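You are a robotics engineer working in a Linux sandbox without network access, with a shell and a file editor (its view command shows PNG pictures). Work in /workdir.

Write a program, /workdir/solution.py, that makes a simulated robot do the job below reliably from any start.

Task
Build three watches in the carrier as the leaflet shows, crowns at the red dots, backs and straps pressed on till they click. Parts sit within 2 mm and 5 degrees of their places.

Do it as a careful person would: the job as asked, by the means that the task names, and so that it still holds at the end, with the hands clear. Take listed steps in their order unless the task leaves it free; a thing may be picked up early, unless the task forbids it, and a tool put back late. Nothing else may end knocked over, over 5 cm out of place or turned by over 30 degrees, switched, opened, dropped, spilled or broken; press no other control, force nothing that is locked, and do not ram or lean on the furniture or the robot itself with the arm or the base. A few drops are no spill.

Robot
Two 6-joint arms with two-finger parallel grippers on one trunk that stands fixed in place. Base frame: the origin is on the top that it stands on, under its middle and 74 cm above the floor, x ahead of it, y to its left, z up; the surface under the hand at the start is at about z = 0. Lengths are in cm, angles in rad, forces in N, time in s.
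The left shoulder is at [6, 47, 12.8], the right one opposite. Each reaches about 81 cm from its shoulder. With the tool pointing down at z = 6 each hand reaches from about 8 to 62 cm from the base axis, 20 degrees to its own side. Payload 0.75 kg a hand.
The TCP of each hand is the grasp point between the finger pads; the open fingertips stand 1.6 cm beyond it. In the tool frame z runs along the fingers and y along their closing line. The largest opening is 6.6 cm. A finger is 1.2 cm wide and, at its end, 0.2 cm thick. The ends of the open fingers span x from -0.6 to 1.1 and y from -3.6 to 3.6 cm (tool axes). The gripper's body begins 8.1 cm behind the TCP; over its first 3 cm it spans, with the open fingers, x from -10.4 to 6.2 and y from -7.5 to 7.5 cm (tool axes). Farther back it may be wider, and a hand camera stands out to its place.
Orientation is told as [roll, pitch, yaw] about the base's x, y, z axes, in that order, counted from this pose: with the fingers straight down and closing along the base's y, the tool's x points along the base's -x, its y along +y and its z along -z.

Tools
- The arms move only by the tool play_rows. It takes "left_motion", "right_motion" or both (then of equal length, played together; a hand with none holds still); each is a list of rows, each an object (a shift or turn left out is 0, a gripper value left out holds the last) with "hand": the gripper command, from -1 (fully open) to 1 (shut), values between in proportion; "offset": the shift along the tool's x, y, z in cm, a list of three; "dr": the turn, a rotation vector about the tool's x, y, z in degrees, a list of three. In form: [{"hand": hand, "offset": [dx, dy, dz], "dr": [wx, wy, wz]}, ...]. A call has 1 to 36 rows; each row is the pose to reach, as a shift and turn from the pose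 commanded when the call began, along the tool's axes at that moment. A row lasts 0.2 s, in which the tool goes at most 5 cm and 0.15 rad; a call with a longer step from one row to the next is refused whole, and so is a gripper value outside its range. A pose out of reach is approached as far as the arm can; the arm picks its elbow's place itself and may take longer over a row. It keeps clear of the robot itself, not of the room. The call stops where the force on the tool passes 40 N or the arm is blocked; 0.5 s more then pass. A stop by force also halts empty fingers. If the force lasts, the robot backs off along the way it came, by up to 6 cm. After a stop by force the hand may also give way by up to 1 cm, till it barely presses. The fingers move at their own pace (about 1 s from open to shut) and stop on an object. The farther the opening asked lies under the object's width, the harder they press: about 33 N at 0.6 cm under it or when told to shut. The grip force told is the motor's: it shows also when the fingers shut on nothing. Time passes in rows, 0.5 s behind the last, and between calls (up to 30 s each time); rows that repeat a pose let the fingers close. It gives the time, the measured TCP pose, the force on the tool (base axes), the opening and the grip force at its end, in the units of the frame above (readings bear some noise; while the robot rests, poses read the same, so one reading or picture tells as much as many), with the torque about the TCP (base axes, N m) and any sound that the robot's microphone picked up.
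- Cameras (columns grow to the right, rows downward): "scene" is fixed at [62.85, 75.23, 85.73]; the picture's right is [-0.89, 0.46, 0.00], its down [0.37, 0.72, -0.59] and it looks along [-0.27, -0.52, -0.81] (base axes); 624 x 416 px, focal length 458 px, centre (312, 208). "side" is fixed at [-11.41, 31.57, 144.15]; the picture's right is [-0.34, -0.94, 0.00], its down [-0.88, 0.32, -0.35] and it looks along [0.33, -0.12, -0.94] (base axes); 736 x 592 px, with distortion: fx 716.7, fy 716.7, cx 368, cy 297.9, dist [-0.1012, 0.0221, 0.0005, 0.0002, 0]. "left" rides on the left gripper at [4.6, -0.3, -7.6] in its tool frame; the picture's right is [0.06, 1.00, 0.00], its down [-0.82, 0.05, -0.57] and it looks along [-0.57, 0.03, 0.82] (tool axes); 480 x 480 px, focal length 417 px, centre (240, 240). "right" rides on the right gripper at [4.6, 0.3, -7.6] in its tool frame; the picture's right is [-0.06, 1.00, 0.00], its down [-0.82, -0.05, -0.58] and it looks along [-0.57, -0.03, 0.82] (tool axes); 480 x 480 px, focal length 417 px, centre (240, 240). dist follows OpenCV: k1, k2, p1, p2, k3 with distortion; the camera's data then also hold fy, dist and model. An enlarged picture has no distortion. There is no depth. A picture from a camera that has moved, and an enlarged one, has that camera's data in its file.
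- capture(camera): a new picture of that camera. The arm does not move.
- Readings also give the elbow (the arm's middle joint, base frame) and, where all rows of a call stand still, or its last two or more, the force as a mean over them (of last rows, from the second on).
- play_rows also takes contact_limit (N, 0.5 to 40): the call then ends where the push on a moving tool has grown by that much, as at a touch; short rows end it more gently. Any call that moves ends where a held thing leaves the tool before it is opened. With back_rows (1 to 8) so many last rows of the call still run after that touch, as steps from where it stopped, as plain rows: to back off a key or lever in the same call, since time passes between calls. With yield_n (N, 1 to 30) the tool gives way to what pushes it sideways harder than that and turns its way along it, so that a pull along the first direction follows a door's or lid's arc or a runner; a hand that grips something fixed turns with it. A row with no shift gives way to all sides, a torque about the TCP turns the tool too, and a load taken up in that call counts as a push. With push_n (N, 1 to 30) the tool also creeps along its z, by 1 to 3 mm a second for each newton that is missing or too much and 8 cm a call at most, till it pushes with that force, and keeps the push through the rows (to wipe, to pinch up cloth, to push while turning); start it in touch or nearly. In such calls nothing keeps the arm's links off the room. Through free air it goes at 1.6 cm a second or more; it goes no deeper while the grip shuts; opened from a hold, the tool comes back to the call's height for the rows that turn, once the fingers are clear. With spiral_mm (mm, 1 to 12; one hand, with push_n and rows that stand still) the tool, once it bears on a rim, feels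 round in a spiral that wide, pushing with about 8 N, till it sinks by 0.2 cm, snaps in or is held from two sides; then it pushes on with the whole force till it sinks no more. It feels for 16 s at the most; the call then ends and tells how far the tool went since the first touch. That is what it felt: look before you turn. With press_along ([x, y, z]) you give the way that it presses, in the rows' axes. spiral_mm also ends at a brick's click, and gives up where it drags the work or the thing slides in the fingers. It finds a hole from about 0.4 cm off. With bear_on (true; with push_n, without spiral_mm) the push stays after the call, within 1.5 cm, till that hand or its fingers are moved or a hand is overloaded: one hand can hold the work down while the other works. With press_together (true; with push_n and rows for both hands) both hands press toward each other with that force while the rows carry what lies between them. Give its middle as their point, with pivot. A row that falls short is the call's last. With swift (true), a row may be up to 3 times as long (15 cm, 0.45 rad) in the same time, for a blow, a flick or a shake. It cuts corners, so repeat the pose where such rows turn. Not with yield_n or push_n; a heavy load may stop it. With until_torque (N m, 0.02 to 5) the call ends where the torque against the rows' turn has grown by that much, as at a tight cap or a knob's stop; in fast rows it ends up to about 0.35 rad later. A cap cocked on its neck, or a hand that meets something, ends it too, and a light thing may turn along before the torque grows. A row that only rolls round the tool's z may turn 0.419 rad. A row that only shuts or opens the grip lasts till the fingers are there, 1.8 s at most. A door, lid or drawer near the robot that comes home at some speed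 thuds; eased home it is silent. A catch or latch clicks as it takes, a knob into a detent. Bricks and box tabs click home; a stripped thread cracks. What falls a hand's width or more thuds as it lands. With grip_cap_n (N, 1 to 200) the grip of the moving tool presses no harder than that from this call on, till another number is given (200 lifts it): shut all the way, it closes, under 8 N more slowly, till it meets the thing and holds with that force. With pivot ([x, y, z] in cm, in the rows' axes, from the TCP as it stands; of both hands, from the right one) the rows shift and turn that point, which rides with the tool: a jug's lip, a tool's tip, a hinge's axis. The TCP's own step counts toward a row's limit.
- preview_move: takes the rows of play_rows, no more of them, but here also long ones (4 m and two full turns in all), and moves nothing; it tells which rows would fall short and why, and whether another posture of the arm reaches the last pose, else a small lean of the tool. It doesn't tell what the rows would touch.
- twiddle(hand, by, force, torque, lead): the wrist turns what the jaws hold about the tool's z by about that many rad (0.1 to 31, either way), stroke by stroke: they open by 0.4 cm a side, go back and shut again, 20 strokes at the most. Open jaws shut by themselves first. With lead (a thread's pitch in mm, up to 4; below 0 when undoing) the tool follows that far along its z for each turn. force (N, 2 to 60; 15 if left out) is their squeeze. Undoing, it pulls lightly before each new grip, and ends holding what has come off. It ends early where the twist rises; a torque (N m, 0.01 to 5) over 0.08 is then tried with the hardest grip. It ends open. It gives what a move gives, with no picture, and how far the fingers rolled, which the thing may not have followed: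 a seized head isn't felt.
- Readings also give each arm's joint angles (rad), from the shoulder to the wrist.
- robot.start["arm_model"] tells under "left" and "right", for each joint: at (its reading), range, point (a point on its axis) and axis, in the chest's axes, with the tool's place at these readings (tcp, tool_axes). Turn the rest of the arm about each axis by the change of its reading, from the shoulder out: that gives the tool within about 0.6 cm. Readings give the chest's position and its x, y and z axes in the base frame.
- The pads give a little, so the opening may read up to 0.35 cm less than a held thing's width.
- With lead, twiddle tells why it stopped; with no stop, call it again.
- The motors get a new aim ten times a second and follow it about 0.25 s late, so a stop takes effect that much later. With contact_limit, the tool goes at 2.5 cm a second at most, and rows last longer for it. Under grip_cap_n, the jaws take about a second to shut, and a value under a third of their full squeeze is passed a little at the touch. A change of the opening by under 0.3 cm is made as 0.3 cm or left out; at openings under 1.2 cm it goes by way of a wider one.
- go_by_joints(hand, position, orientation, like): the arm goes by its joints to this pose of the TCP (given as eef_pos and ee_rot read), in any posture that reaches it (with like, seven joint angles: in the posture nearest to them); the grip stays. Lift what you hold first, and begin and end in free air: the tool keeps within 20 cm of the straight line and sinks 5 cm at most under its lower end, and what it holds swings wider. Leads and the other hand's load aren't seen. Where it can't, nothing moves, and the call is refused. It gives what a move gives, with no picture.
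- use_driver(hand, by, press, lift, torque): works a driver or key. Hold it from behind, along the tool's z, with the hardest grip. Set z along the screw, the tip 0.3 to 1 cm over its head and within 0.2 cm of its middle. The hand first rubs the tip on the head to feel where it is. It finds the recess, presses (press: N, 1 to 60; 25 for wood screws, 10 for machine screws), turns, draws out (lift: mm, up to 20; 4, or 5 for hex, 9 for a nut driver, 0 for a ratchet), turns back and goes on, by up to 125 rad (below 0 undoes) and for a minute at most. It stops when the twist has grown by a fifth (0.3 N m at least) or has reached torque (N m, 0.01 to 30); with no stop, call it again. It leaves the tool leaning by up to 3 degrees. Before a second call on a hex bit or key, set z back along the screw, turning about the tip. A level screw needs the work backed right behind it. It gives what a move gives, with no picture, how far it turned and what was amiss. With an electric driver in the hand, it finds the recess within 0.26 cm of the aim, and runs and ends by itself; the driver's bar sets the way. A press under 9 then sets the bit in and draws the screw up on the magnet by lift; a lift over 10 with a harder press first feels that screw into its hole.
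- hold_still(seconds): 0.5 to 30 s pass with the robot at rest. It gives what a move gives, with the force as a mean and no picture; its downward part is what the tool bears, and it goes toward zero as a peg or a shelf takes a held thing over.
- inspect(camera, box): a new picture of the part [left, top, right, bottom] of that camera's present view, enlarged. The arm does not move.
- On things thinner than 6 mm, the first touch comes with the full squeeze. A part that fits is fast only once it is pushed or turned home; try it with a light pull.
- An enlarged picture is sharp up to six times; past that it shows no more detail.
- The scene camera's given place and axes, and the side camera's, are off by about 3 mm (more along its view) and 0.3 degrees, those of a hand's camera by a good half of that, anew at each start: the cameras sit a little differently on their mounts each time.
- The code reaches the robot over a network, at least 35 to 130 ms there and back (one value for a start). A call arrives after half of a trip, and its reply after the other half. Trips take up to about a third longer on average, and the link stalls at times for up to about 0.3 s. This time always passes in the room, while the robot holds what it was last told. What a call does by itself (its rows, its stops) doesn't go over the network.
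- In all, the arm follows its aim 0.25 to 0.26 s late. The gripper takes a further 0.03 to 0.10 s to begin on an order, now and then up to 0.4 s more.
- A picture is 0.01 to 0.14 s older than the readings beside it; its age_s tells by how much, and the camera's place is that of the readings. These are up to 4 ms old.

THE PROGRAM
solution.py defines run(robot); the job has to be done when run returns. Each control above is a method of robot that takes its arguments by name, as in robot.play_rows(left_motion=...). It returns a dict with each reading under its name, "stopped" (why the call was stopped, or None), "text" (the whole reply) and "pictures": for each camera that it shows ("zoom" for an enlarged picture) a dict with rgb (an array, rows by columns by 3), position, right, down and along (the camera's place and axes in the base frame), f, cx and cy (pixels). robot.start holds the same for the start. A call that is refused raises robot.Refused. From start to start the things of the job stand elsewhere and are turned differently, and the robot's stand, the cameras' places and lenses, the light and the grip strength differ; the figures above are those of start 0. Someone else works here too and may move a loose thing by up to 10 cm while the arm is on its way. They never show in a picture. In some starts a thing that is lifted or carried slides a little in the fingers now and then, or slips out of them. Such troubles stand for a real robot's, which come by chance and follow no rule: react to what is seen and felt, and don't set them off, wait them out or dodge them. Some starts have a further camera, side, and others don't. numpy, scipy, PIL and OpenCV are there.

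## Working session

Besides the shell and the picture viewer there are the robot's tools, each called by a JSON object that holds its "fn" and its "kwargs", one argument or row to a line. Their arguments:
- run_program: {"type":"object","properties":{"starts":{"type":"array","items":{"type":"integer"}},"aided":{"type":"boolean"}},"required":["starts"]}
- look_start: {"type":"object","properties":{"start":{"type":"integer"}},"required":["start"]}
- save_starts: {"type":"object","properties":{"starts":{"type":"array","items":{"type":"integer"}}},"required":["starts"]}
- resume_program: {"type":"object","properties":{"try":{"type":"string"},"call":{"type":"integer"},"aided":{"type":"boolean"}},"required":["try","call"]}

Start 0 reads:
clock: 0.0
left_eef_pos: [28.69, 20.87, 31.79]
left_ee_rot: [0.009, 0.005, 0.0]
left_contact_force: [-0.7, 0.4, 0.6]
left_ft_torque: [-0.04, 0.0, 0.0]
left_opening: 6.59
left_grip_force: 0.1
left_joint angles: [0.857, 0.009, 0.0, 1.258, 0.0, 1.887, 0.855]
left_elbow: [10.1, 42.3, 42.77]
right_eef_pos: [28.92, -0.55, 21.32]
right_ee_rot: [-0.012, 0.009, 0.002]
right_contact_force: [0.7, 2.8, 1.2]
right_ft_torque: [-0.02, -0.01, -0.01]
right_opening: 6.59
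right_grip_force: 0.0
right_joint angles: [1.112, 0.675, 0.0, 0.597, 0.003, 1.883, 1.108]
right_elbow: [16.4, -26.0, 32.5]
chest position: [-0.01, 0.02, 12.82]
chest axes: [[1.0, 0.0004, 0.0], [-0.0004, 1.0, 0.0], [0.0, 0.0, 1.0]]
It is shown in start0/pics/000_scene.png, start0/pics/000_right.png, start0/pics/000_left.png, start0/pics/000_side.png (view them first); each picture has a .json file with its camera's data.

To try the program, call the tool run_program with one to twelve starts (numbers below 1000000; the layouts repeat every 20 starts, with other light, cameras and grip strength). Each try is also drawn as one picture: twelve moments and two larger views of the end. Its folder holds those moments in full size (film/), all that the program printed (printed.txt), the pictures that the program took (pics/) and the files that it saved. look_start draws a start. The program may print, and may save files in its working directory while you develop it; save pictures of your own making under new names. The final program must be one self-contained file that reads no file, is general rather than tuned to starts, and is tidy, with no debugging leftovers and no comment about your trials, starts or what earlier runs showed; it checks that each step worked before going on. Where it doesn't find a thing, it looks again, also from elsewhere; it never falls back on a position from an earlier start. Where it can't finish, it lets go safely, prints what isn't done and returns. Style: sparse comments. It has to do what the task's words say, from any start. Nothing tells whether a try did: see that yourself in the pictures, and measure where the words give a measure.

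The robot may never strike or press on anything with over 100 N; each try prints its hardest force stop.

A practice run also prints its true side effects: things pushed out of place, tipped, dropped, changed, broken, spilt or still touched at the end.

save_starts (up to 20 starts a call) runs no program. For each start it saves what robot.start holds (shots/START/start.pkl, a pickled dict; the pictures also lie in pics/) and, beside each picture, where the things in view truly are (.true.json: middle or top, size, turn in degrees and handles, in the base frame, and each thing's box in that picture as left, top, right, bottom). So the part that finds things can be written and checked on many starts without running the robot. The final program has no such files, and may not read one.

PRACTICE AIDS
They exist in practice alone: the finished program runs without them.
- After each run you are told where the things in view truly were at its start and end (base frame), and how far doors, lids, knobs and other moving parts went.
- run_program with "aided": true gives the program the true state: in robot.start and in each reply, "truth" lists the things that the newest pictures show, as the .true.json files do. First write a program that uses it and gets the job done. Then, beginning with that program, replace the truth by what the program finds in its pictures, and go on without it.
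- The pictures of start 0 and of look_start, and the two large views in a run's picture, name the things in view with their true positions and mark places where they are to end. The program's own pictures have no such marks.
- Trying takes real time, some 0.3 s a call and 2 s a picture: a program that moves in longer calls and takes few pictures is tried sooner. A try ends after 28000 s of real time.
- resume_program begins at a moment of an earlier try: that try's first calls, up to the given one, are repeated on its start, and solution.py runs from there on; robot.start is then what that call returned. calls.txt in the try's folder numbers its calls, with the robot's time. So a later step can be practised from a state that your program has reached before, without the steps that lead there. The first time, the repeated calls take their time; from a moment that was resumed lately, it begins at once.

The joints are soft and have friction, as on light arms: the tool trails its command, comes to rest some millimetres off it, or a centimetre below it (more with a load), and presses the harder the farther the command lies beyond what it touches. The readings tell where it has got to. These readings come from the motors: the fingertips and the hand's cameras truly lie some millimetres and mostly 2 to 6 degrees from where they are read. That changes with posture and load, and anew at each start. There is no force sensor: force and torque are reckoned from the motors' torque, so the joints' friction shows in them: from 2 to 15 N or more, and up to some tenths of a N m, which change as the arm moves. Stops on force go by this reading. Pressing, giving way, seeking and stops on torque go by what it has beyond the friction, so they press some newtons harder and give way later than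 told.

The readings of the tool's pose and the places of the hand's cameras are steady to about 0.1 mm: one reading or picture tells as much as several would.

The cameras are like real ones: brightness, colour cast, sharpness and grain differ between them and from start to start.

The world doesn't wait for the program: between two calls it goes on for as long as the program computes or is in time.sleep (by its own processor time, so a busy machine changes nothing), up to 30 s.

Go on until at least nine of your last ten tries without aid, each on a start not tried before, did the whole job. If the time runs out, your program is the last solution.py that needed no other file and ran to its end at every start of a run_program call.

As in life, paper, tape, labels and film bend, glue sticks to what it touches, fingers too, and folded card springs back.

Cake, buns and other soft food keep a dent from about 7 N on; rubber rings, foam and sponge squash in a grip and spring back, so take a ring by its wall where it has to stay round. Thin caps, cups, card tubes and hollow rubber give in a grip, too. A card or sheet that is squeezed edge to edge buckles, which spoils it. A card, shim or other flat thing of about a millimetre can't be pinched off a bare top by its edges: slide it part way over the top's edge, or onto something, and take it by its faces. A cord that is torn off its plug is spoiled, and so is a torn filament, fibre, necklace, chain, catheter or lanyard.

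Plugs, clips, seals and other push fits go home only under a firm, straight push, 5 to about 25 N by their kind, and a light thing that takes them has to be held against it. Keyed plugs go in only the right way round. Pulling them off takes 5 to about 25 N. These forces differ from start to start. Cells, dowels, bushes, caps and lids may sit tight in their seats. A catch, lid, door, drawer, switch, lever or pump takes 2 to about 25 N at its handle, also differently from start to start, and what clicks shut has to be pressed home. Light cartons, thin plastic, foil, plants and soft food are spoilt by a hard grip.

```bash
cd /workdir; ls -laR . | head -50; nproc; python3 -V; for f in start0/pics/*.json; do echo $f; cat $f; echo; done
```

```text
.:
total 16
drwxr-xr-x  4 agent agent 4096 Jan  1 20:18 .
drwxr-xr-x 22 root  root  4096 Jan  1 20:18 ..
drwxr-xr-x  2 agent agent 4096 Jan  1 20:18 pics
drwxr-xr-x  3 agent agent 4096 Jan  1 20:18 start0

./pics:
total 8
drwxr-xr-x 2 agent agent 4096 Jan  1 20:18 .
drwxr-xr-x 4 agent agent 4096 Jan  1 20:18 ..

./start0:
total 12
drwxr-xr-x 3 agent agent 4096 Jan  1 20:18 .
drwxr-xr-x 4 agent agent 4096 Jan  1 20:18 ..
drwxr-xr-x 2 agent agent 4096 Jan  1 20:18 pics

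./start0/pics:
total 1684
drwxr-xr-x 2 agent agent   4096 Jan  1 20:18 .
drwxr-xr-x 3 agent agent   4096 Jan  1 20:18 ..
-rw-r--r-- 1 agent agent    194 Jan  1  1970 000_left.json
-rw-r--r-- 1 agent agent 348672 Jan  1  1970 000_left.png
-rw-r--r-- 1 agent agent    195 Jan  1  1970 000_right.json
-rw-r--r-- 1 agent agent 272009 Jan  1  1970 000_right.png
-rw-r--r-- 1 agent agent    194 Jan  1  1970 000_scene.json
-rw-r--r-- 1 agent agent 400868 Jan  1  1970 000_scene.png
-rw-r--r-- 1 agent agent    276 Jan  1  1970 000_side.json
-rw-r--r-- 1 agent agent 668015 Jan  1  1970 000_side.png
2
Python 3.13.15
start0/pics/000_left.json
{"position": [24.13, 20.43, 39.43], "right": [-0.0593, 0.9982, 0.0077], "down": [0.8201, 0.0442, 0.5704], "along": [0.569, 0.0401, -0.8213], "f": 417.3, "cx": 240.0, "cy": 240.0, "age_s": 0.078}
start0/pics/000_right.json
{"position": [24.3, -0.15, 28.87], "right": [0.0571, 0.9983, -0.0146], "down": [0.822, -0.0387, 0.5682], "along": [0.5666, -0.0445, -0.8228], "f": 417.3, "cx": 240.0, "cy": 240.0, "age_s": 0.067}
start0/pics/000_scene.json
{"position": [62.85, 75.23, 85.73], "right": [-0.8876, 0.4607, 0.0], "down": [0.3719, 0.7165, -0.5901], "along": [-0.2719, -0.5238, -0.8073], "f": 458.5, "cx": 312.0, "cy": 208.0, "age_s": 0.07}
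start0/pics/000_side.json
{"position": [-11.41, 31.57, 144.15], "right": [-0.3444, -0.9388, 0.0], "down": [-0.8805, 0.3231, -0.3469], "along": [0.3256, -0.1195, -0.9379], "f": 716.7, "cx": 368.0, "cy": 297.9, "fy": 716.7, "dist": [-0.1012, 0.0221, 0.0005, 0.0002, 0], "model": "radial", "age_s": 0.074}
```

View /workdir/start0/pics/000_scene.png

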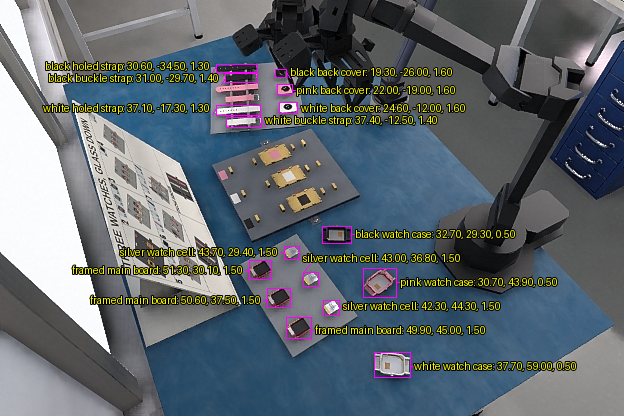

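View /workdir/start0/pics/000_right.png

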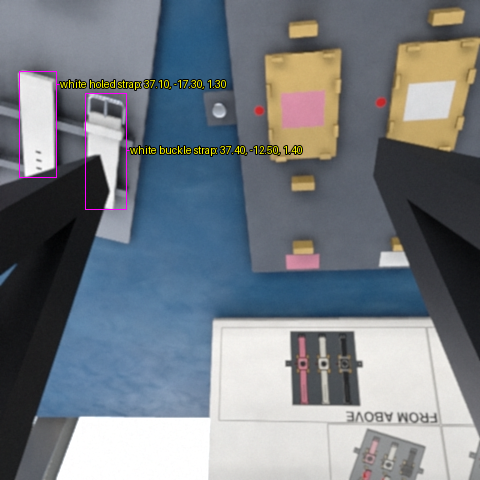

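View /workdir/start0/pics/000_left.png

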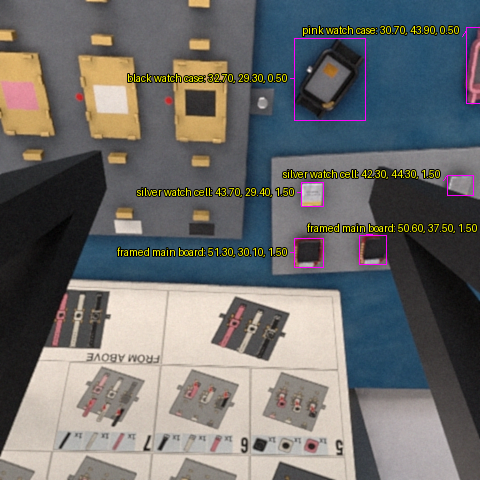

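View /workdir/start0/pics/000_side.png

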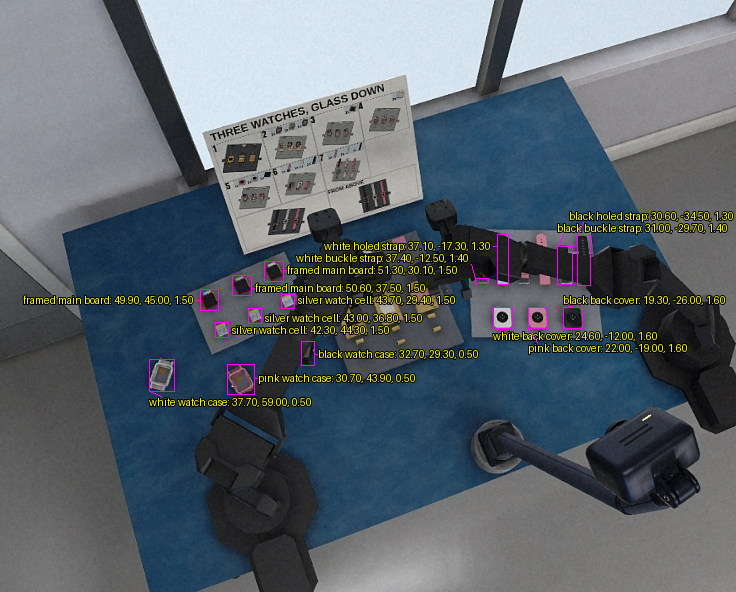

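{"fn": "save_starts", "kwargs": {
  "starts": [0,1,2,3,4,5,6,7,8,9,10,11,12,13,14,15,16,17,18,19]
}}

```text
shots/0: start.pkl, pics/000_scene.true.json, pics/000_right.true.json, pics/000_left.true.json, pics/000_side.true.json
shots/1: start.pkl, pics/000_scene.true.json, pics/000_right.true.json, pics/000_left.true.json, pics/000_side.true.json
shots/2: start.pkl, pics/000_scene.true.json, pics/000_right.true.json, pics/000_left.true.json, pics/000_side.true.json
shots/3: start.pkl, pics/000_scene.true.json, pics/000_right.true.json, pics/000_left.true.json, pics/000_side.true.json
shots/4: start.pkl, pics/000_scene.true.json, pics/000_right.true.json, pics/000_left.true.json, pics/000_side.true.json
shots/5: start.pkl, pics/000_scene.true.json, pics/000_right.true.json, pics/000_left.true.json, pics/000_side.true.json
shots/6: start.pkl, pics/000_scene.true.json, pics/000_right.true.json, pics/000_left.true.json, pics/000_side.true.json
shots/7: start.pkl, pics/000_scene.true.json, pics/000_right.true.json, pics/000_left.true.json, pics/000_side.true.json
shots/8: start.pkl, pics/000_scene.true.json, pics/000_right.true.json, pics/000_left.true.json, pics/000_side.true.json
shots/9: start.pkl, pics/000_scene.true.json, pics/000_right.true.json, pics/000_left.true.json, pics/000_side.true.json
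shots/10: start.pkl, pics/000_scene.true.json, pics/000_right.true.json, pics/000_left.true.json, pics/000_side.true.json
shots/11: start.pkl, pics/000_scene.true.json, pics/000_right.true.json, pics/000_left.true.json, pics/000_side.true.json
shots/12: start.pkl, pics/000_scene.true.json, pics/000_right.true.json, pics/000_left.true.json, pics/000_side.true.json
shots/13: start.pkl, pics/000_scene.true.json, pics/000_right.true.json, pics/000_left.true.json, pics/000_side.true.json
shots/14: start.pkl, pics/000_scene.true.json, pics/000_right.true.json, pics/000_left.true.json, pics/000_side.true.json
shots/15: start.pkl, pics/000_scene.true.json, pics/000_right.true.json, pics/000_left.true.json, pics/000_side.true.json
shots/16: start.pkl, pics/000_scene.true.json, pics/000_right.true.json, pics/000_left.true.json, pics/000_side.true.json
shots/17: start.pkl, pics/000_scene.true.json, pics/000_right.true.json, pics/000_left.true.json, pics/000_side.true.json
shots/18: start.pkl, pics/000_scene.true.json, pics/000_right.true.json, pics/000_left.true.json, pics/000_side.true.json
shots/19: start.pkl, pics/000_scene.true.json, pics/000_right.true.json, pics/000_left.true.json, pics/000_side.true.json
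```

```bash
cd /workdir; ls -R shots/0; cat shots/0/pics/000_scene.true.json; echo; python3 -c "
import pickle
s=pickle.load(open('shots/0/start.pkl','rb'))
for k,v in s.items():
    if k=='pictures':
        for c,p in v.items(): print(c,{a:(b.shape if hasattr(b,'shape') else b) for a,b in p.items()})
    else: print(k,repr(v))
"
```

```text
shots/0:
pics
start.pkl

shots/0/pics:
000_left.json
000_left.png
000_left.true.json
000_right.json
000_right.png
000_right.true.json
000_scene.json
000_scene.png
000_scene.true.json
000_side.json
000_side.png
000_side.true.json
{"time_s": 0.0, "things": [{"name": "black watch case", "centre": [32.7, 29.3, 0.5], "size": [4.2, 6.3, 1.0], "yaw": -119.0, "tilt": 0, "foot_top_z": [0.0, 1.1], "box": [322, 226, 351, 243]}, {"name": "framed main board", "centre": [49.9, 45.0, 1.5], "size": [3.2, 3.9, 0.4], "yaw": -85.0, "tilt": 0, "foot_top_z": [1.3, 1.7], "box": [286, 317, 311, 338]}, {"name": "silver watch cell", "centre": [42.3, 44.3, 1.5], "size": [2.1, 2.5, 0.4], "yaw": -85.0, "tilt": 0, "foot_top_z": [1.3, 1.7], "box": [323, 300, 339, 315]}, {"name": "white watch case", "centre": [37.7, 59.0, 0.5], "size": [4.2, 6.3, 1.0], "yaw": 56.0, "tilt": 0, "foot_top_z": [0.0, 1.1], "box": [374, 352, 410, 377]}, {"name": "framed main board", "centre": [50.6, 37.5, 1.5], "size": [3.2, 3.9, 0.4], "yaw": -85.0, "tilt": 0, "foot_top_z": [1.3, 1.7], "box": [267, 288, 290, 307]}, {"name": "silver watch cell", "centre": [43.0, 36.8, 1.5], "size": [2.1, 2.5, 0.4], "yaw": -85.0, "tilt": 0, "foot_top_z": [1.3, 1.7], "box": [303, 272, 318, 286]}, {"name": "pink watch case", "centre": [30.7, 43.9, 0.5], "size": [4.2, 6.3, 1.0], "yaw": 101.0, "tilt": 0, "foot_top_z": [0.0, 1.1], "box": [363, 268, 396, 297]}, {"name": "framed main board", "centre": [51.3,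 30.1, 1.5], "size": [3.2, 3.9, 0.4], "yaw": -85.0, "tilt": 0, "foot_top_z": [1.3, 1.7], "box": [249, 260, 271, 279]}, {"name": "silver watch cell", "centre": [43.7, 29.4, 1.5], "size": [2.1, 2.5, 0.4], "yaw": -85.0, "tilt": 0, "foot_top_z": [1.3, 1.7], "box": [284, 246, 299, 259]}, {"name": "black back cover", "centre": [19.3, -26.0, 1.6], "size": [3.8, 4.5, 0.6], "yaw": -111.0, "tilt": 0, "foot_top_z": [1.3, 1.9], "box": [275, 69, 286, 77]}, {"name": "black buckle strap", "centre": [31.0, -29.7, 1.4], "size": [2.7, 9.1, 0.8], "yaw": -111.0, "tilt": 0, "foot_top_z": [1.0, 1.8], "box": [225, 73, 257, 82]}, {"name": "black holed strap", "centre": [30.6, -34.5, 1.3], "size": [2.2, 11.9, 0.6], "yaw": -111.0, "tilt": 0, "foot_top_z": [1.0, 1.6], "box": [216, 64, 257, 72]}, {"name": "white back cover", "centre": [24.6, -12.0, 1.6], "size": [3.8, 4.5, 0.6], "yaw": -111.0, "tilt": 0, "foot_top_z": [1.3, 1.9], "box": [279, 102, 297, 113]}, {"name": "white buckle strap", "centre": [37.4, -12.5, 1.4], "size": [2.7, 9.1, 0.8], "yaw": -111.0, "tilt": 0, "foot_top_z": [1.0, 1.8], "box": [226, 117, 261, 127]}, {"name": "white holed strap", "centre": [37.1, -17.3, 1.3], "size": [2.2, 11.9, 0.6], "yaw": -111.0, "tilt": 0, "foot_top_z": [1.0, 1.6], "box": [216, 105, 260, 115]}, {"name": "pink back cover", "centre": [22.0, -19.0, 1.6], "size": [3.8, 4.5, 0.6], "yaw": -111.0, "tilt": 0, "foot_top_z": [1.3, 1.9], "box": [277, 84, 292, 94]}]}
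stopped None
text 'clock: 0.0\nleft_eef_pos: [28.69, 20.87, 31.79]\nleft_ee_rot: [0.009, 0.005, 0.0]\nleft_contact_force: [-0.7, 0.4, 0.6]\nleft_ft_torque: [-0.04, 0.0, 0.0]\nleft_opening: 6.59\nleft_grip_force: 0.1\nleft_joint angles: [0.857, 0.009, 0.0, 1.258, 0.0, 1.887, 0.855]\nleft_elbow: [10.1, 42.3, 42.77]\nright_eef_pos: [28.92, -0.55, 21.32]\nright_ee_rot: [-0.012, 0.009, 0.002]\nright_contact_force: [0.7, 2.8, 1.2]\nright_ft_torque: [-0.02, -0.01, -0.01]\nright_opening: 6.59\nright_grip_force: 0.0\nright_joint angles: [1.112, 0.675, 0.0, 0.597, 0.003, 1.883, 1.108]\nright_elbow: [16.4, -26.0, 32.5]\nchest position: [-0.01, 0.02, 12.82]\nchest axes: [[1.0, 0.0004, 0.0], [-0.0004, 1.0, 0.0], [0.0, 0.0, 1.0]]'
clock 0.0
left_eef_pos [28.69, 20.87, 31.79]
left_ee_rot [0.009, 0.005, 0.0]
left_contact_force [-0.7, 0.4, 0.6]
left_ft_torque [-0.04, 0.0, 0.0]
left_opening 6.59
left_grip_force 0.1
left_joint angles [0.857, 0.009, 0.0, 1.258, 0.0, 1.887, 0.855]
left_elbow [10.1, 42.3, 42.77]
right_eef_pos [28.92, -0.55, 21.32]
right_ee_rot [-0.012, 0.009, 0.002]
right_contact_force [0.7, 2.8, 1.2]
right_ft_torque [-0.02, -0.01, -0.01]
right_opening 6.59
right_grip_force 0.0
right_joint angles [1.112, 0.675, 0.0, 0.597, 0.003, 1.883, 1.108]
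right_elbow [16.4, -26.0, 32.5]
chest position [-0.01, 0.02, 12.82]
chest axes [[1.0, 0.0004, 0.0], [-0.0004, 1.0, 0.0], [0.0, 0.0, 1.0]]
scene {'position': (3,), 'right': (3,), 'down': (3,), 'along': (3,), 'f': 458.5, 'cx': 312.0, 'cy': 208.0, 'age_s': 0.07, 'rgb': (416, 624, 3)}
right {'position': (3,), 'right': (3,), 'down': (3,), 'along': (3,), 'f': 417.3, 'cx': 240.0, 'cy': 240.0, 'age_s': 0.067, 'rgb': (480, 480, 3)}
left {'position': (3,), 'right': (3,), 'down': (3,), 'along': (3,), 'f': 417.3, 'cx': 240.0, 'cy': 240.0, 'age_s': 0.078, 'rgb': (480, 480, 3)}
side {'position': (3,), 'right': (3,), 'down': (3,), 'along': (3,), 'f': 716.7, 'cx': 368.0, 'cy': 297.9, 'fy': 716.7, 'dist': (5,), 'model': 'radial', 'age_s': 0.074, 'rgb': (592, 736, 3)}
arm_model {'left': {'at': [0.85678, 0.00855, 0.0, 1.25768, -0.00087, 1.88583, 0.85451], 'range': [[-3.05433, 3.05433], [-1.81514, 1.22173], [0.0, 0.0], [0.03491, 3.10669], [-3.05433, 3.05433], [-1.8326, 2.19911], [-3.05433, 3.05433]], 'point': [[6.0, 47.0, -4.8], [6.0, 47.0, 0.0], [6.0, 47.0, 0.0], [10.07, 42.31, 29.95], [22.56, 27.89, 35.95], [28.81, 20.68, 38.95], [28.75, 20.77, 28.48]], 'axis': [[0.0, 0.0, -1.0], [0.7557, 0.6549, 0.0], [0.0, 0.0, 0.0], [0.7557, 0.6549, 0.0], [-0.6248, 0.7209, -0.2999], [0.7555, 0.6551, 0.0008], [0.0062, -0.0084, 0.9999]], 'slides': [False, False, False, False, False, False, False], 'tcp': [28.69, 20.85, 18.98], 'tool_axes': [[-1.0, 0.0011, 0.0054], [0.0011, 1.0, 0.0084], [-0.0054, 0.0084, -1.0]]}, 'right': {'at': [1.11125, 0.67614, 0.0, 0.59673, 0.00279, 1.88408, 1.10916], 'range': [[-3.05433, 3.05433], [-1.81514, 1.22173], [0.0, 0.0], [0.03491, 3.10669], [-3.05433, 3.05433], [-1.8326, 2.19911], [-3.05433, 3.05433]], 'point': [[6.0, -47.0, -4.8], [6.0, -47.0, 0.0], [6.0, -47.0, 0.0], [16.39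, -26.01, 19.68], [24.87, -8.88, 25.55], [29.11, -0.31, 28.48], [29.01, -0.44, 18.01]], 'axis': [[0.0, 0.0, 1.0], [-0.8962, 0.4435, 0.0], [0.0, 0.0, 0.0], [-0.8962, 0.4435, 0.0], [0.424, 0.8568, 0.2935], [-0.8966, 0.4428, 0.0027], [-0.0093, -0.0126, -0.9999]], 'slides': [False, False, False, False, False, False, False], 'tcp': [28.93, -0.56, 8.51], 'tool_axes': [[-1.0, -0.0022, 0.0085], [-0.0023, 0.9999, -0.0125], [-0.0085, -0.0126, -0.9999]]}}
```

{"fn": "look_start", "kwargs": {
  "start": 1
}}

```text
clock: 0.0
left_eef_pos: [35.17, 4.4, 21.31]
left_ee_rot: [0.012, 0.007, 0.0]
left_contact_force: [0.1, 0.4, 0.5]
left_ft_torque: [0.02, 0.01, 0.02]
left_opening: 6.6
left_grip_force: 0.1
left_joint angles: [0.97, 0.663, 0.0, 0.62, 0.0, 1.874, 0.969]
left_elbow: [19.11, 27.92, 32.79]
right_eef_pos: [33.31, -25.26, 26.97]
right_ee_rot: [-0.005, 0.007, 0.002]
right_contact_force: [-0.1, -0.4, 0.8]
right_ft_torque: [0.0, -0.02, 0.02]
right_opening: 6.6
right_grip_force: 0.1
right_joint angles: [0.672, -0.019, 0.0, 1.456, 0.0, 1.716, 0.67]
right_elbow: [10.21, -43.69, 42.9]
chest position: [-0.01, 0.0, 12.82]
chest axes: [[1.0, 0.0004, 0.0], [-0.0004, 1.0, 0.0], [0.0, 0.0, 1.0]]
pictures: runs/002_start1/pics/000_scene.png, runs/002_start1/pics/000_right.png, runs/002_start1/pics/000_left.png, runs/002_start1/pics/000_side.png
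```

```bash
cd /workdir; mkdir -p v; python3 -c "
import cv2,numpy as np,os
ims=[cv2.imread(f'shots/{i}/pics/000_scene.png') for i in range(20)]
print([i.shape for i in ims])
for k in range(0,20,6):
    g=[cv2.resize(i,(624,416)) for i in ims[k:k+6]]
    while len(g)<6:g.append(np.zeros_like(g[0]))
    cv2.imwrite(f'v/scenes{k}.png',np.vstack([np.hstack(g[:2]),np.hstack(g[2:4]),np.hstack(g[4:])]))
for i in range(20): print(i,os.listdir(f'shots/{i}/pics').__len__())
"
```

```text
[(416, 624, 3), (416, 624, 3), (416, 624, 3), (416, 624, 3), (416, 624, 3), (416, 624, 3), (416, 624, 3), (416, 624, 3), (416, 624, 3), (416, 624, 3), (416, 624, 3), (416, 624, 3), (416, 624, 3), (416, 624, 3), (416, 624, 3), (416, 624, 3), (416, 624, 3), (416, 624, 3), (416, 624, 3), (416, 624, 3)]
0 12
1 12
2 12
3 12
4 12
5 12
6 12
7 12
8 12
9 12
10 12
11 12
12 12
13 12
14 12
15 12
16 12
17 12
18 12
19 12
```

View /workdir/v/scenes0.png

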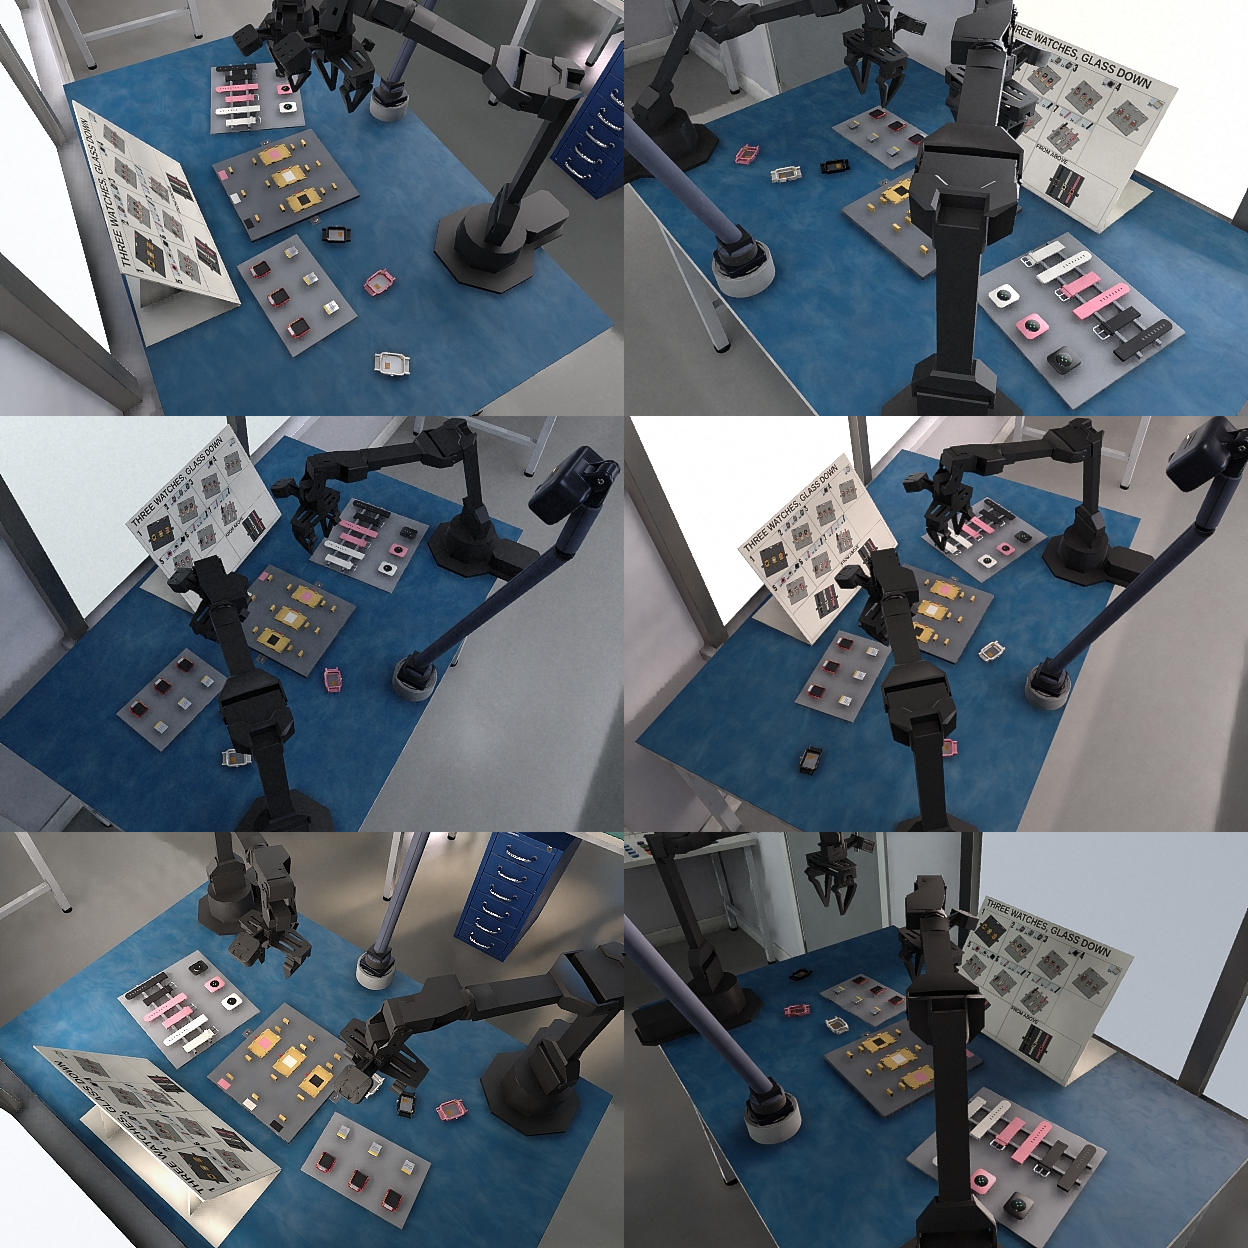

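```bash
cd /workdir; cat > truth.py <<'E'
import json,glob
def truth(i):
    d={}
    for f in glob.glob(f'shots/{i}/pics/*.true.json'):
        for t in json.load(open(f))['things']:
            d[(t['name'],tuple(t.get('centre',t.get('top'))))]=t
    return sorted(d.values(),key=lambda t:t['name'])
if __name__=='__main__':
    import pickle
    for i in range(20):
        s=pickle.load(open(f'shots/{i}/start.pkl','rb'))
        print(i,s['left_eef_pos'],s['right_eef_pos'],s['chest position'],s['pictures']['scene']['position'],s['pictures']['side']['position'])
        o=[]
        for t in truth(i):
            n=''.join(w[0] for w in t['name'].split())
            if n in('bwc','wwc','pwc','fmb','swc','pbc','pbs','phs') or 'carr' in t['name']:
                o.append(f"{n}{t['centre'][0]:.0f},{t['centre'][1]:.0f}/{t['yaw']:.0f}")
        print('   ',' '.join(o))
    print({t['name']:(t['size'],t['foot_top_z']) for i in range(20) for t in truth(i)})
E
python3 truth.py
```

```text
0 [28.69, 20.87, 31.79] [28.92, -0.55, 21.32] [-0.01, 0.02, 12.82] [62.85 75.23 85.73] [-11.41  31.57 144.15]
    bwc33,29/-119 fmb50,45/-85 fmb51,38/-85 fmb51,30/-85 pbc22,-19/-111 pwc31,44/101 swc42,44/-85 swc43,37/-85 swc44,29/-85 wwc38,59/56
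1 [35.17, 4.4, 21.31] [33.31, -25.26, 26.97] [-0.01, 0.0, 12.82] [-20.39 -72.07  75.83] [ -8.68  -0.32 144.88]
    bwc30,16/62 fmb50,25/-90 fmb50,18/-90 fmb50,10/-90 pbc28,-43/-100 pwc18,33/-53 swc42,25/-90 swc43,18/-90 swc43,10/-90 wwc21,20/-115
2 [36.43, 20.63, 21.54] [33.9, -10.37, 21.43] [0.02, -0.02, 12.81] [-14.08  68.94 122.08] [ 36.36 -12.32 149.98]
    bwc32,30/-97 fmb51,40/-96 fmb50,33/-96 fmb50,25/-96 pbc22,-35/-86 pwc17,10/-144 swc44,41/-96 swc43,34/-96 swc42,26/-96 wwc25,38/127
3 [32.53, 14.09, 21.53] [32.68, -13.89, 25.14] [-0.01, -0.0, 12.8] [ -8.76  77.37 114.49] [ 52.36 -14.02 150.76]
    bwc40,39/13 fmb48,24/-84 fmb49,17/-84 fmb50,10/-84 pbc26,-40/-112 pwc16,24/-62 swc41,24/-84 swc41,16/-84 swc42,9/-84 wwc16,-5/157
4 [35.67, 21.93, 21.57] [27.18, -9.93, 21.53] [-0.02, -0.01, 12.81] [70.9  35.33 93.28] [  5.08 -23.45 107.61]
    bwc26,27/-66 fmb46,36/-81 fmb47,29/-81 fmb48,21/-81 pbc30,-30/-99 pwc21,36/59 swc39,35/-81 swc40,28/-81 swc41,20/-81 wwc28,18/87
5 [32.6, 26.34, 28.93] [35.02, -5.57, 21.33] [0.0, -0.01, 12.82] [-17.71 -71.89  72.08] [ -2.98   1.18 115.95]
    bwc31,50/108 fmb42,35/-82 fmb43,28/-82 fmb44,20/-82 pbc22,-36/-78 pwc21,33/-114 swc34,34/-82 swc35,27/-82 swc36,20/-82 wwc26,21/179
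6 [37.41, 18.76, 21.53] [32.93, -13.12, 21.46] [0.01, -0.01, 12.78] [-16.76 -89.69 103.2 ] [ 49.87  -7.16 146.67]
    bwc22,32/137 fmb49,34/-85 fmb49,27/-85 fmb50,19/-85 pbc25,-34/-74 pwc28,40/-86 swc41,34/-85 swc42,26/-85 swc42,19/-85 wwc26,21/130
7 [29.09, 41.44, 27.99] [28.97, 0.86, 21.27] [0.0, 0.0, 12.79] [ 48.13 102.85 105.13] [-11.79  25.49 105.55]
    bwc10,30/-82 fmb40,52/-90 fmb40,44/-90 fmb40,37/-90 pbc22,-20/-95 pwc56,32/-54 swc32,52/-90 swc32,44/-90 swc32,37/-90 wwc20,38/-42
8 [33.72, 10.92, 21.42] [32.92, -13.01, 21.44] [0.01, 0.0, 12.81] [69.37 74.34 69.35] [  6.83  -0.57 116.38]
    bwc30,38/144 fmb50,29/-89 fmb50,21/-89 fmb50,14/-89 pbc30,-41/-66 pwc49,44/96 swc42,29/-89 swc43,21/-89 swc43,14/-89 wwc25,19/163
9 [35.85, 21.61, 21.58] [32.45, -14.14, 21.47] [0.01, -0.01, 12.79] [-24.11  74.08 112.67] [ 56.39  -3.88 114.83]
    bwc60,35/127 fmb50,36/-95 fmb49,28/-95 fmb48,21/-95 pbc27,-32/-115 pwc29,41/-128 swc42,36/-95 swc42,29/-95 swc41,21/-95 wwc44,46/-19
10 [31.68, 15.96, 28.55] [32.79, -13.44, 21.5] [-0.0, 0.0, 12.79] [-25.99  86.74  97.04] [-13.46  -5.62 105.  ]
    bwc19,26/-119 fmb50,35/-89 fmb50,28/-89 fmb50,20/-89 pbc28,-29/-100 pwc31,35/-137 swc42,35/-89 swc43,28/-89 swc43,20/-89 wwc32,22/77
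11 [35.27, 22.51, 21.59] [34.67, -7.1, 21.34] [-0.01, -0.02, 12.8] [-16.01 100.14 111.14] [ -5.7   -6.67 117.75]
    bwc8,22/-19 fmb38,36/-92 fmb38,29/-92 fmb38,21/-92 pbc20,-34/-74 pwc35,48/146 swc31,37/-92 swc31,29/-92 swc30,22/-92 wwc17,20/-46
12 [36.12, 35.44, 30.23] [35.17, -4.59, 21.34] [0.01, -0.02, 12.79] [-13.22 -75.31 116.48] [ -0.75  22.99 110.68]
    bwc35,49/101 fmb45,39/-91 fmb45,31/-91 fmb45,24/-91 pbc25,-28/-92 pwc24,37/-90 swc37,39/-91 swc37,31/-91 swc37,24/-91 wwc17,28/-38
13 [28.28, 6.44, 27.12] [36.47, -20.55, 21.54] [0.01, 0.0, 12.8] [-10.63  64.09 125.5 ] [ 47.96  -9.46 117.44]
    bwc36,40/70 fmb48,24/-97 fmb47,17/-97 fmb46,9/-97 pbc28,-42/-108 pwc22,31/132 swc40,25/-97 swc39,18/-97 swc38,10/-97 wwc14,-3/-13
14 [35.29, 28.94, 24.51] [28.91, -1.57, 21.36] [-0.01, 0.02, 12.79] [-34.56 -83.88 158.87] [ -7.83   9.52 115.52]
    bwc12,25/-114 fmb39,39/-89 fmb39,32/-89 fmb39,24/-89 pbc23,-26/-85 pwc21,36/64 swc31,39/-89 swc31,32/-89 swc32,24/-89 wwc30,49/66
15 [33.35, 12.04, 21.5] [31.22, -16.81, 28.05] [-0.01, -0.0, 12.8] [14.95 74.01 74.17] [ 57.99 -24.25 111.52]
    bwc30,34/-156 fmb50,24/-101 fmb48,17/-101 fmb47,10/-101 pbc24,-45/-80 pwc15,20/177 swc42,26/-101 swc41,18/-101 swc39,11/-101 wwc46,38/-9
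16 [36.04, 21.24, 21.52] [33.49, -11.61, 24.62] [-0.02, -0.0, 12.8] [-18.2  -94.47  95.83] [ -5.28  -6.41 105.31]
    bwc28,34/-93 fmb50,37/-102 fmb48,30/-102 fmb46,22/-102 pbc28,-30/-103 pwc19,36/12 swc42,39/-102 swc41,31/-102 swc39,24/-102 wwc29,20/161
17 [31.41, 16.44, 26.73] [32.56, -14.0, 21.49] [0.01, -0.0, 12.8] [69.72 91.92 94.98] [ -6.75  81.81 109.01]
    bwc25,20/-174 fmb51,33/-94 fmb50,26/-94 fmb50,18/-94 pbc30,-31/-115 pwc34,37/-168 swc43,34/-94 swc43,26/-94 swc42,19/-94 wwc26,31/-25
18 [36.75, 19.98, 21.54] [33.37, -11.86, 25.65] [0.01, 0.0, 12.81] [-18.26 -95.17 109.69] [ -1.21 -13.03 115.62]
    bwc13,31/-150 fmb45,36/-97 fmb44,29/-97 fmb44,21/-97 pbc28,-30/-110 pwc16,11/-52 swc38,37/-97 swc37,30/-97 swc36,22/-97 wwc57,37/138
19 [36.94, 19.6, 21.51] [34.45, -8.21, 24.96] [0.0, -0.0, 12.81] [-1.96 68.23 80.75] [ 51.71 -11.79 148.37]
    bwc28,23/172 fmb46,38/-92 fmb46,30/-92 fmb46,23/-92 pbc27,-35/-84 pwc28,40/-44 swc39,38/-92 swc39,31/-92 swc38,23/-92 wwc16,24/91
{'black back cover': ([3.8, 4.5, 0.6], [1.3, 1.9]), 'black buckle strap': ([2.7, 9.1, 0.8], [1.0, 1.8]), 'black holed strap': ([2.2, 11.9, 0.6], [1.0, 1.6]), 'black watch case': ([4.2, 6.3, 1.0], [0.0, 1.1]), 'framed main board': ([3.2, 3.9, 0.4], [1.3, 1.7]), 'pink back cover': ([3.8, 4.5, 0.6], [1.3, 1.9]), 'pink watch case': ([4.2, 6.3, 1.0], [0.0, 1.1]), 'silver watch cell': ([2.1, 2.5, 0.4], [1.3, 1.7]), 'white back cover': ([3.8, 4.5, 0.6], [1.3, 1.9]), 'white buckle strap': ([2.7, 9.1, 0.8], [1.0, 1.8]), 'white holed strap': ([2.2, 11.9, 0.6], [1.0, 1.6]), 'white watch case': ([4.2, 6.3, 1.0], [0.0, 1.1])}
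```

```bash
cd /workdir; cat > solution.py <<'E'
import numpy as np, cv2
def sv(n,p): cv2.imwrite(n+'.png',p['rgb'][...,::-1])
def run(robot):
    print([m for m in dir(robot) if not m.startswith('_')])
    print(robot.start.keys())
    print(robot.start.get('truth'))
    for i,b in enumerate([[200,70,430,255],[205,115,320,200],[305,85,420,175],[225,160,340,250],[315,140,430,225]]):
        r=robot.inspect(camera='side',box=b)
        print(r['text']); print({k:(v.shape if hasattr(v,'shape') and v.ndim>1 else v) for k,v in r['pictures']['zoom'].items()})
    r=robot.inspect(camera='left',box=[0,280,360,480])
    r=robot.inspect(camera='left',box=[280,30,380,130])
    r=robot.inspect(camera='left',box=[270,160,400,290])
    r=robot.inspect(camera='right',box=[240,10,370,280])
    r=robot.inspect(camera='right',box=[0,60,160,220])
E
```

```text
(no output)
```

{"fn": "run_program", "kwargs": {
  "starts": [0],
  "aided": true
}}

```text
start 0: the program ran to its end; ended at 1 s after 10 calls; force stops 0; side effects: none; picture: runs/003_start0/film.png
truly, at the start (base frame, cm): black watch case middle [32.7, 29.3, 0.5], turned -119.0 degrees; framed main board middle [49.9, 45.0, 1.5], turned -85.0 degrees; silver watch cell middle [42.3, 44.3, 1.5], turned -85.0 degrees; white watch case middle [37.7, 59.0, 0.5], turned 56.0 degrees; framed main board middle [50.6, 37.5, 1.5], turned -85.0 degrees; silver watch cell middle [43.0, 36.8, 1.5], turned -85.0 degrees; pink watch case middle [30.7, 43.9, 0.5], turned 101.0 degrees; framed main board middle [51.3, 30.1, 1.5], turned -85.0 degrees; silver watch cell middle [43.7, 29.4, 1.5], turned -85.0 degrees; black back cover middle [19.3, -26.0, 1.6], turned -111.0 degrees; black buckle strap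 middle [31.0, -29.7, 1.4], turned -111.0 degrees; black holed strap middle [30.6, -34.5, 1.3], turned -111.0 degrees; white back cover middle [24.6, -12.0, 1.6], turned -111.0 degrees; white buckle strap middle [37.4, -12.5, 1.4], turned -111.0 degrees; white holed strap middle [37.1, -17.3, 1.3], turned -111.0 degrees; pink back cover middle [22.0, -19.0, 1.6], turned -111.0 degrees
truly, at the end (base frame, cm): black watch case middle [32.7, 29.3, 0.5], turned -119.0 degrees; framed main board middle [49.9, 45.0, 1.5], turned -85.0 degrees; silver watch cell middle [42.3, 44.3, 1.5], turned -85.0 degrees; white watch case middle [37.7, 59.0, 0.5], turned 56.0 degrees; framed main board middle [50.6, 37.5, 1.5], turned -85.0 degrees; silver watch cell middle [43.0, 36.8, 1.5], turned -85.0 degrees; pink watch case middle [30.7, 43.9, 0.5], turned 101.0 degrees; framed main board middle [51.3, 30.1, 1.5], turned -85.0 degrees; silver watch cell middle [43.7, 29.4, 1.5], turned -85.0 degrees; black back cover middle [19.3, -26.0, 1.6], turned -111.0 degrees; black buckle strap middle [31.0, -29.7, 1.4], turned -111.0 degrees; black holed strap middle [30.6, -34.5, 1.3], turned -111.0 degrees; white back cover middle [24.6, -12.0, 1.6], turned -111.0 degrees; white buckle strap middle [37.4, -12.5, 1.4], turned -111.0 degrees; white holed strap middle [37.1, -17.3, 1.3], turned -111.0 degrees; pink back cover middle [22.0, -19.0, 1.6], turned -111.0 degrees
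': [1.3, 1.7]}, {'name': 'black back cover', 'centre': [19.3, -26.0, 1.6], 'size': [3.8, 4.5, 0.6], 'yaw': -111.0, 'tilt': 0, 'foot_top_z': [1.3, 1.9]}, {'name': 'black buckle strap', 'centre': [31.0, -29.7, 1.4], 'size': [2.7, 9.1, 0.8], 'yaw': -111.0, 'tilt': 0, 'foot_top_z': [1.0, 1.8]}, {'name': 'black holed strap', 'centre': [30.6, -34.5, 1.3], 'size': [2.2, 11.9, 0.6], 'yaw': -111.0, 'tilt': 0, 'foot_top_z': [1.0, 1.6]}, {'name': 'white back cover', 'centre': [24.6, -12.0, 1.6], 'size': [3.8, 4.5, 0.6], 'yaw': -111.0, 'tilt': 0, 'foot_top_z': [1.3, 1.9]}, {'name': 'white buckle strap', 'centre': [37.4, -12.5, 1.4], 'size': [2.7, 9.1, 0.8], 'yaw': -111.0, 'tilt': 0, 'foot_top_z': [1.0, 1.8]}, {'name': 'white holed strap', 'centre': [37.1, -17.3, 1.3], 'size': [2.2, 11.9, 0.6], 'yaw': -111.0, 'tilt': 0, 'foot_top_z': [1.0, 1.6]}, {'name': 'pink back cover', 'centre': [22.0, -19.0, 1.6], 'size': [3.8, 4.5, 0.6], 'yaw': -111.0, 'tilt': 0, 'foot_top_z': [1.3, 1.9]}]
3.12 times; it has an f, cx and cy of its own
{'position': array([-11.41,  31.57, 144.15]), 'right': array([-0.3444, -0.9388,  0.    ]), 'down': array([-0.8805,  0.3231, -0.3469]), 'along': array([ 0.3256, -0.1195, -0.9379]), 'f': 2235.7, 'cx': 536.5, 'cy': 722.7, 'age_s': 0.087, 'rgb': (589, 736, 3)}
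6.30 times; it has an f, cx and cy of its own
{'position': array([-11.41,  31.57, 144.15]), 'right': array([-0.3444, -0.9388,  0.    ]), 'down': array([-0.8805,  0.3231, -0.3469]), 'along': array([ 0.3256, -0.1195, -0.9379]), 'f': 4513.3, 'cx': 1039.1, 'cy': 1186.5, 'age_s': 0.077, 'rgb': (589, 736, 3)}
6.34 times; it has an f, cx and cy of its own
{'position': array([-11.41,  31.57, 144.15]), 'right': array([-0.3444, -0.9388,  0.    ]), 'down': array([-0.8805,  0.3231, -0.3469]), 'along': array([ 0.3256, -0.1195, -0.9379]), 'f': 4543.0, 'cx': 403.2, 'cy': 1367.0, 'age_s': 0.09, 'rgb': (589, 736, 3)}
6.33 times; it has an f, cx and cy of its own
{'position': array([-11.41,  31.57, 144.15]), 'right': array([-0.3444, -0.9388,  0.    ]), 'down': array([-0.8805,  0.3231, -0.3469]), 'along': array([ 0.3256, -0.1195, -0.9379]), 'f': 4539.7, 'cx': 913.2, 'cy': 886.7, 'age_s': 0.093, 'rgb': (589, 736, 3)}
6.36 times; it has an f, cx and cy of its own
{'position': array([-11.41,  31.57, 144.15]), 'right': array([-0.3444, -0.9388,  0.    ]), 'down': array([-0.8805,  0.3231, -0.3469]), 'along': array([ 0.3256, -0.1195, -0.9379]), 'f': 4559.8, 'cx': 339.2, 'cy': 1031.9, 'age_s': 0.083, 'rgb': (589, 736, 3)}
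```

```bash
cd /workdir; ls runs/003_start0 runs/003_start0/pics; cat runs/003_start0/calls.txt; head -c 1500 runs/003_start0/printed.txt
```

```text
runs/003_start0:
calls.txt
film
film.png
pics
printed.txt
solution.py

runs/003_start0/pics:
000_left.json
000_left.png
000_right.json
000_right.png
000_scene.json
000_scene.png
000_side.json
000_side.png
001_zoom.json
001_zoom.png
002_zoom.json
002_zoom.png
003_zoom.json
003_zoom.png
004_zoom.json
004_zoom.png
005_zoom.json
005_zoom.png
006_zoom.json
006_zoom.png
007_zoom.json
007_zoom.png
008_zoom.json
008_zoom.png
009_zoom.json
009_zoom.png
010_zoom.json
010_zoom.png
1 0.1 s inspect
2 0.2 s inspect
3 0.2 s inspect
4 0.3 s inspect
5 0.4 s inspect
6 0.5 s inspect
7 0.6 s inspect
8 0.7 s inspect
9 0.7 s inspect
10 0.8 s inspect
['Refused', 'start']
dict_keys(['stopped', 'text', 'clock', 'left_eef_pos', 'left_ee_rot', 'left_contact_force', 'left_ft_torque', 'left_opening', 'left_grip_force', 'left_joint angles', 'left_elbow', 'right_eef_pos', 'right_ee_rot', 'right_contact_force', 'right_ft_torque', 'right_opening', 'right_grip_force', 'right_joint angles', 'right_elbow', 'chest position', 'chest axes', 'truth', 'pictures', 'arm_model'])
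[{'name': 'black watch case', 'centre': [32.7, 29.3, 0.5], 'size': [4.2, 6.3, 1.0], 'yaw': -119.0, 'tilt': 0, 'foot_top_z': [0.0, 1.1]}, {'name': 'framed main board', 'centre': [49.9, 45.0, 1.5], 'size': [3.2, 3.9, 0.4], 'yaw': -85.0, 'tilt': 0, 'foot_top_z': [1.3, 1.7]}, {'name': 'silver watch cell', 'centre': [42.3, 44.3, 1.5], 'size': [2.1, 2.5, 0.4], 'yaw': -85.0, 'tilt': 0, 'foot_top_z': [1.3, 1.7]}, {'name': 'white watch case', 'centre': [37.7, 59.0, 0.5], 'size': [4.2, 6.3, 1.0], 'yaw': 56.0, 'tilt': 0, 'foot_top_z': [0.0, 1.1]}, {'name': 'framed main board', 'centre': [50.6, 37.5, 1.5], 'size': [3.2, 3.9, 0.4], 'yaw': -85.0, 'tilt': 0, 'foot_top_z': [1.3, 1.7]}, {'name': 'silver watch cell', 'centre': [43.0, 36.8, 1.5], 'size': [2.1, 2.5, 0.4], 'yaw': -85.0, 'tilt': 0, 'foot_top_z': [1.3, 1.7]}, {'name': 'pink watch case', 'centre': [30.7, 43.9, 0.5], 'size': [4.2, 6.3, 1.0], 'yaw': 101.0, 'tilt': 0, 'foot_top_z': [0.0, 1.1]}, {'name': 'framed main board', 'centre': [51.3, 30.1, 1.5], 'size': [3.2, 3.9, 0.4], 'yaw': -85.0, 'tilt': 0, 'foot_top_z': [1.3, 1.7]}
```

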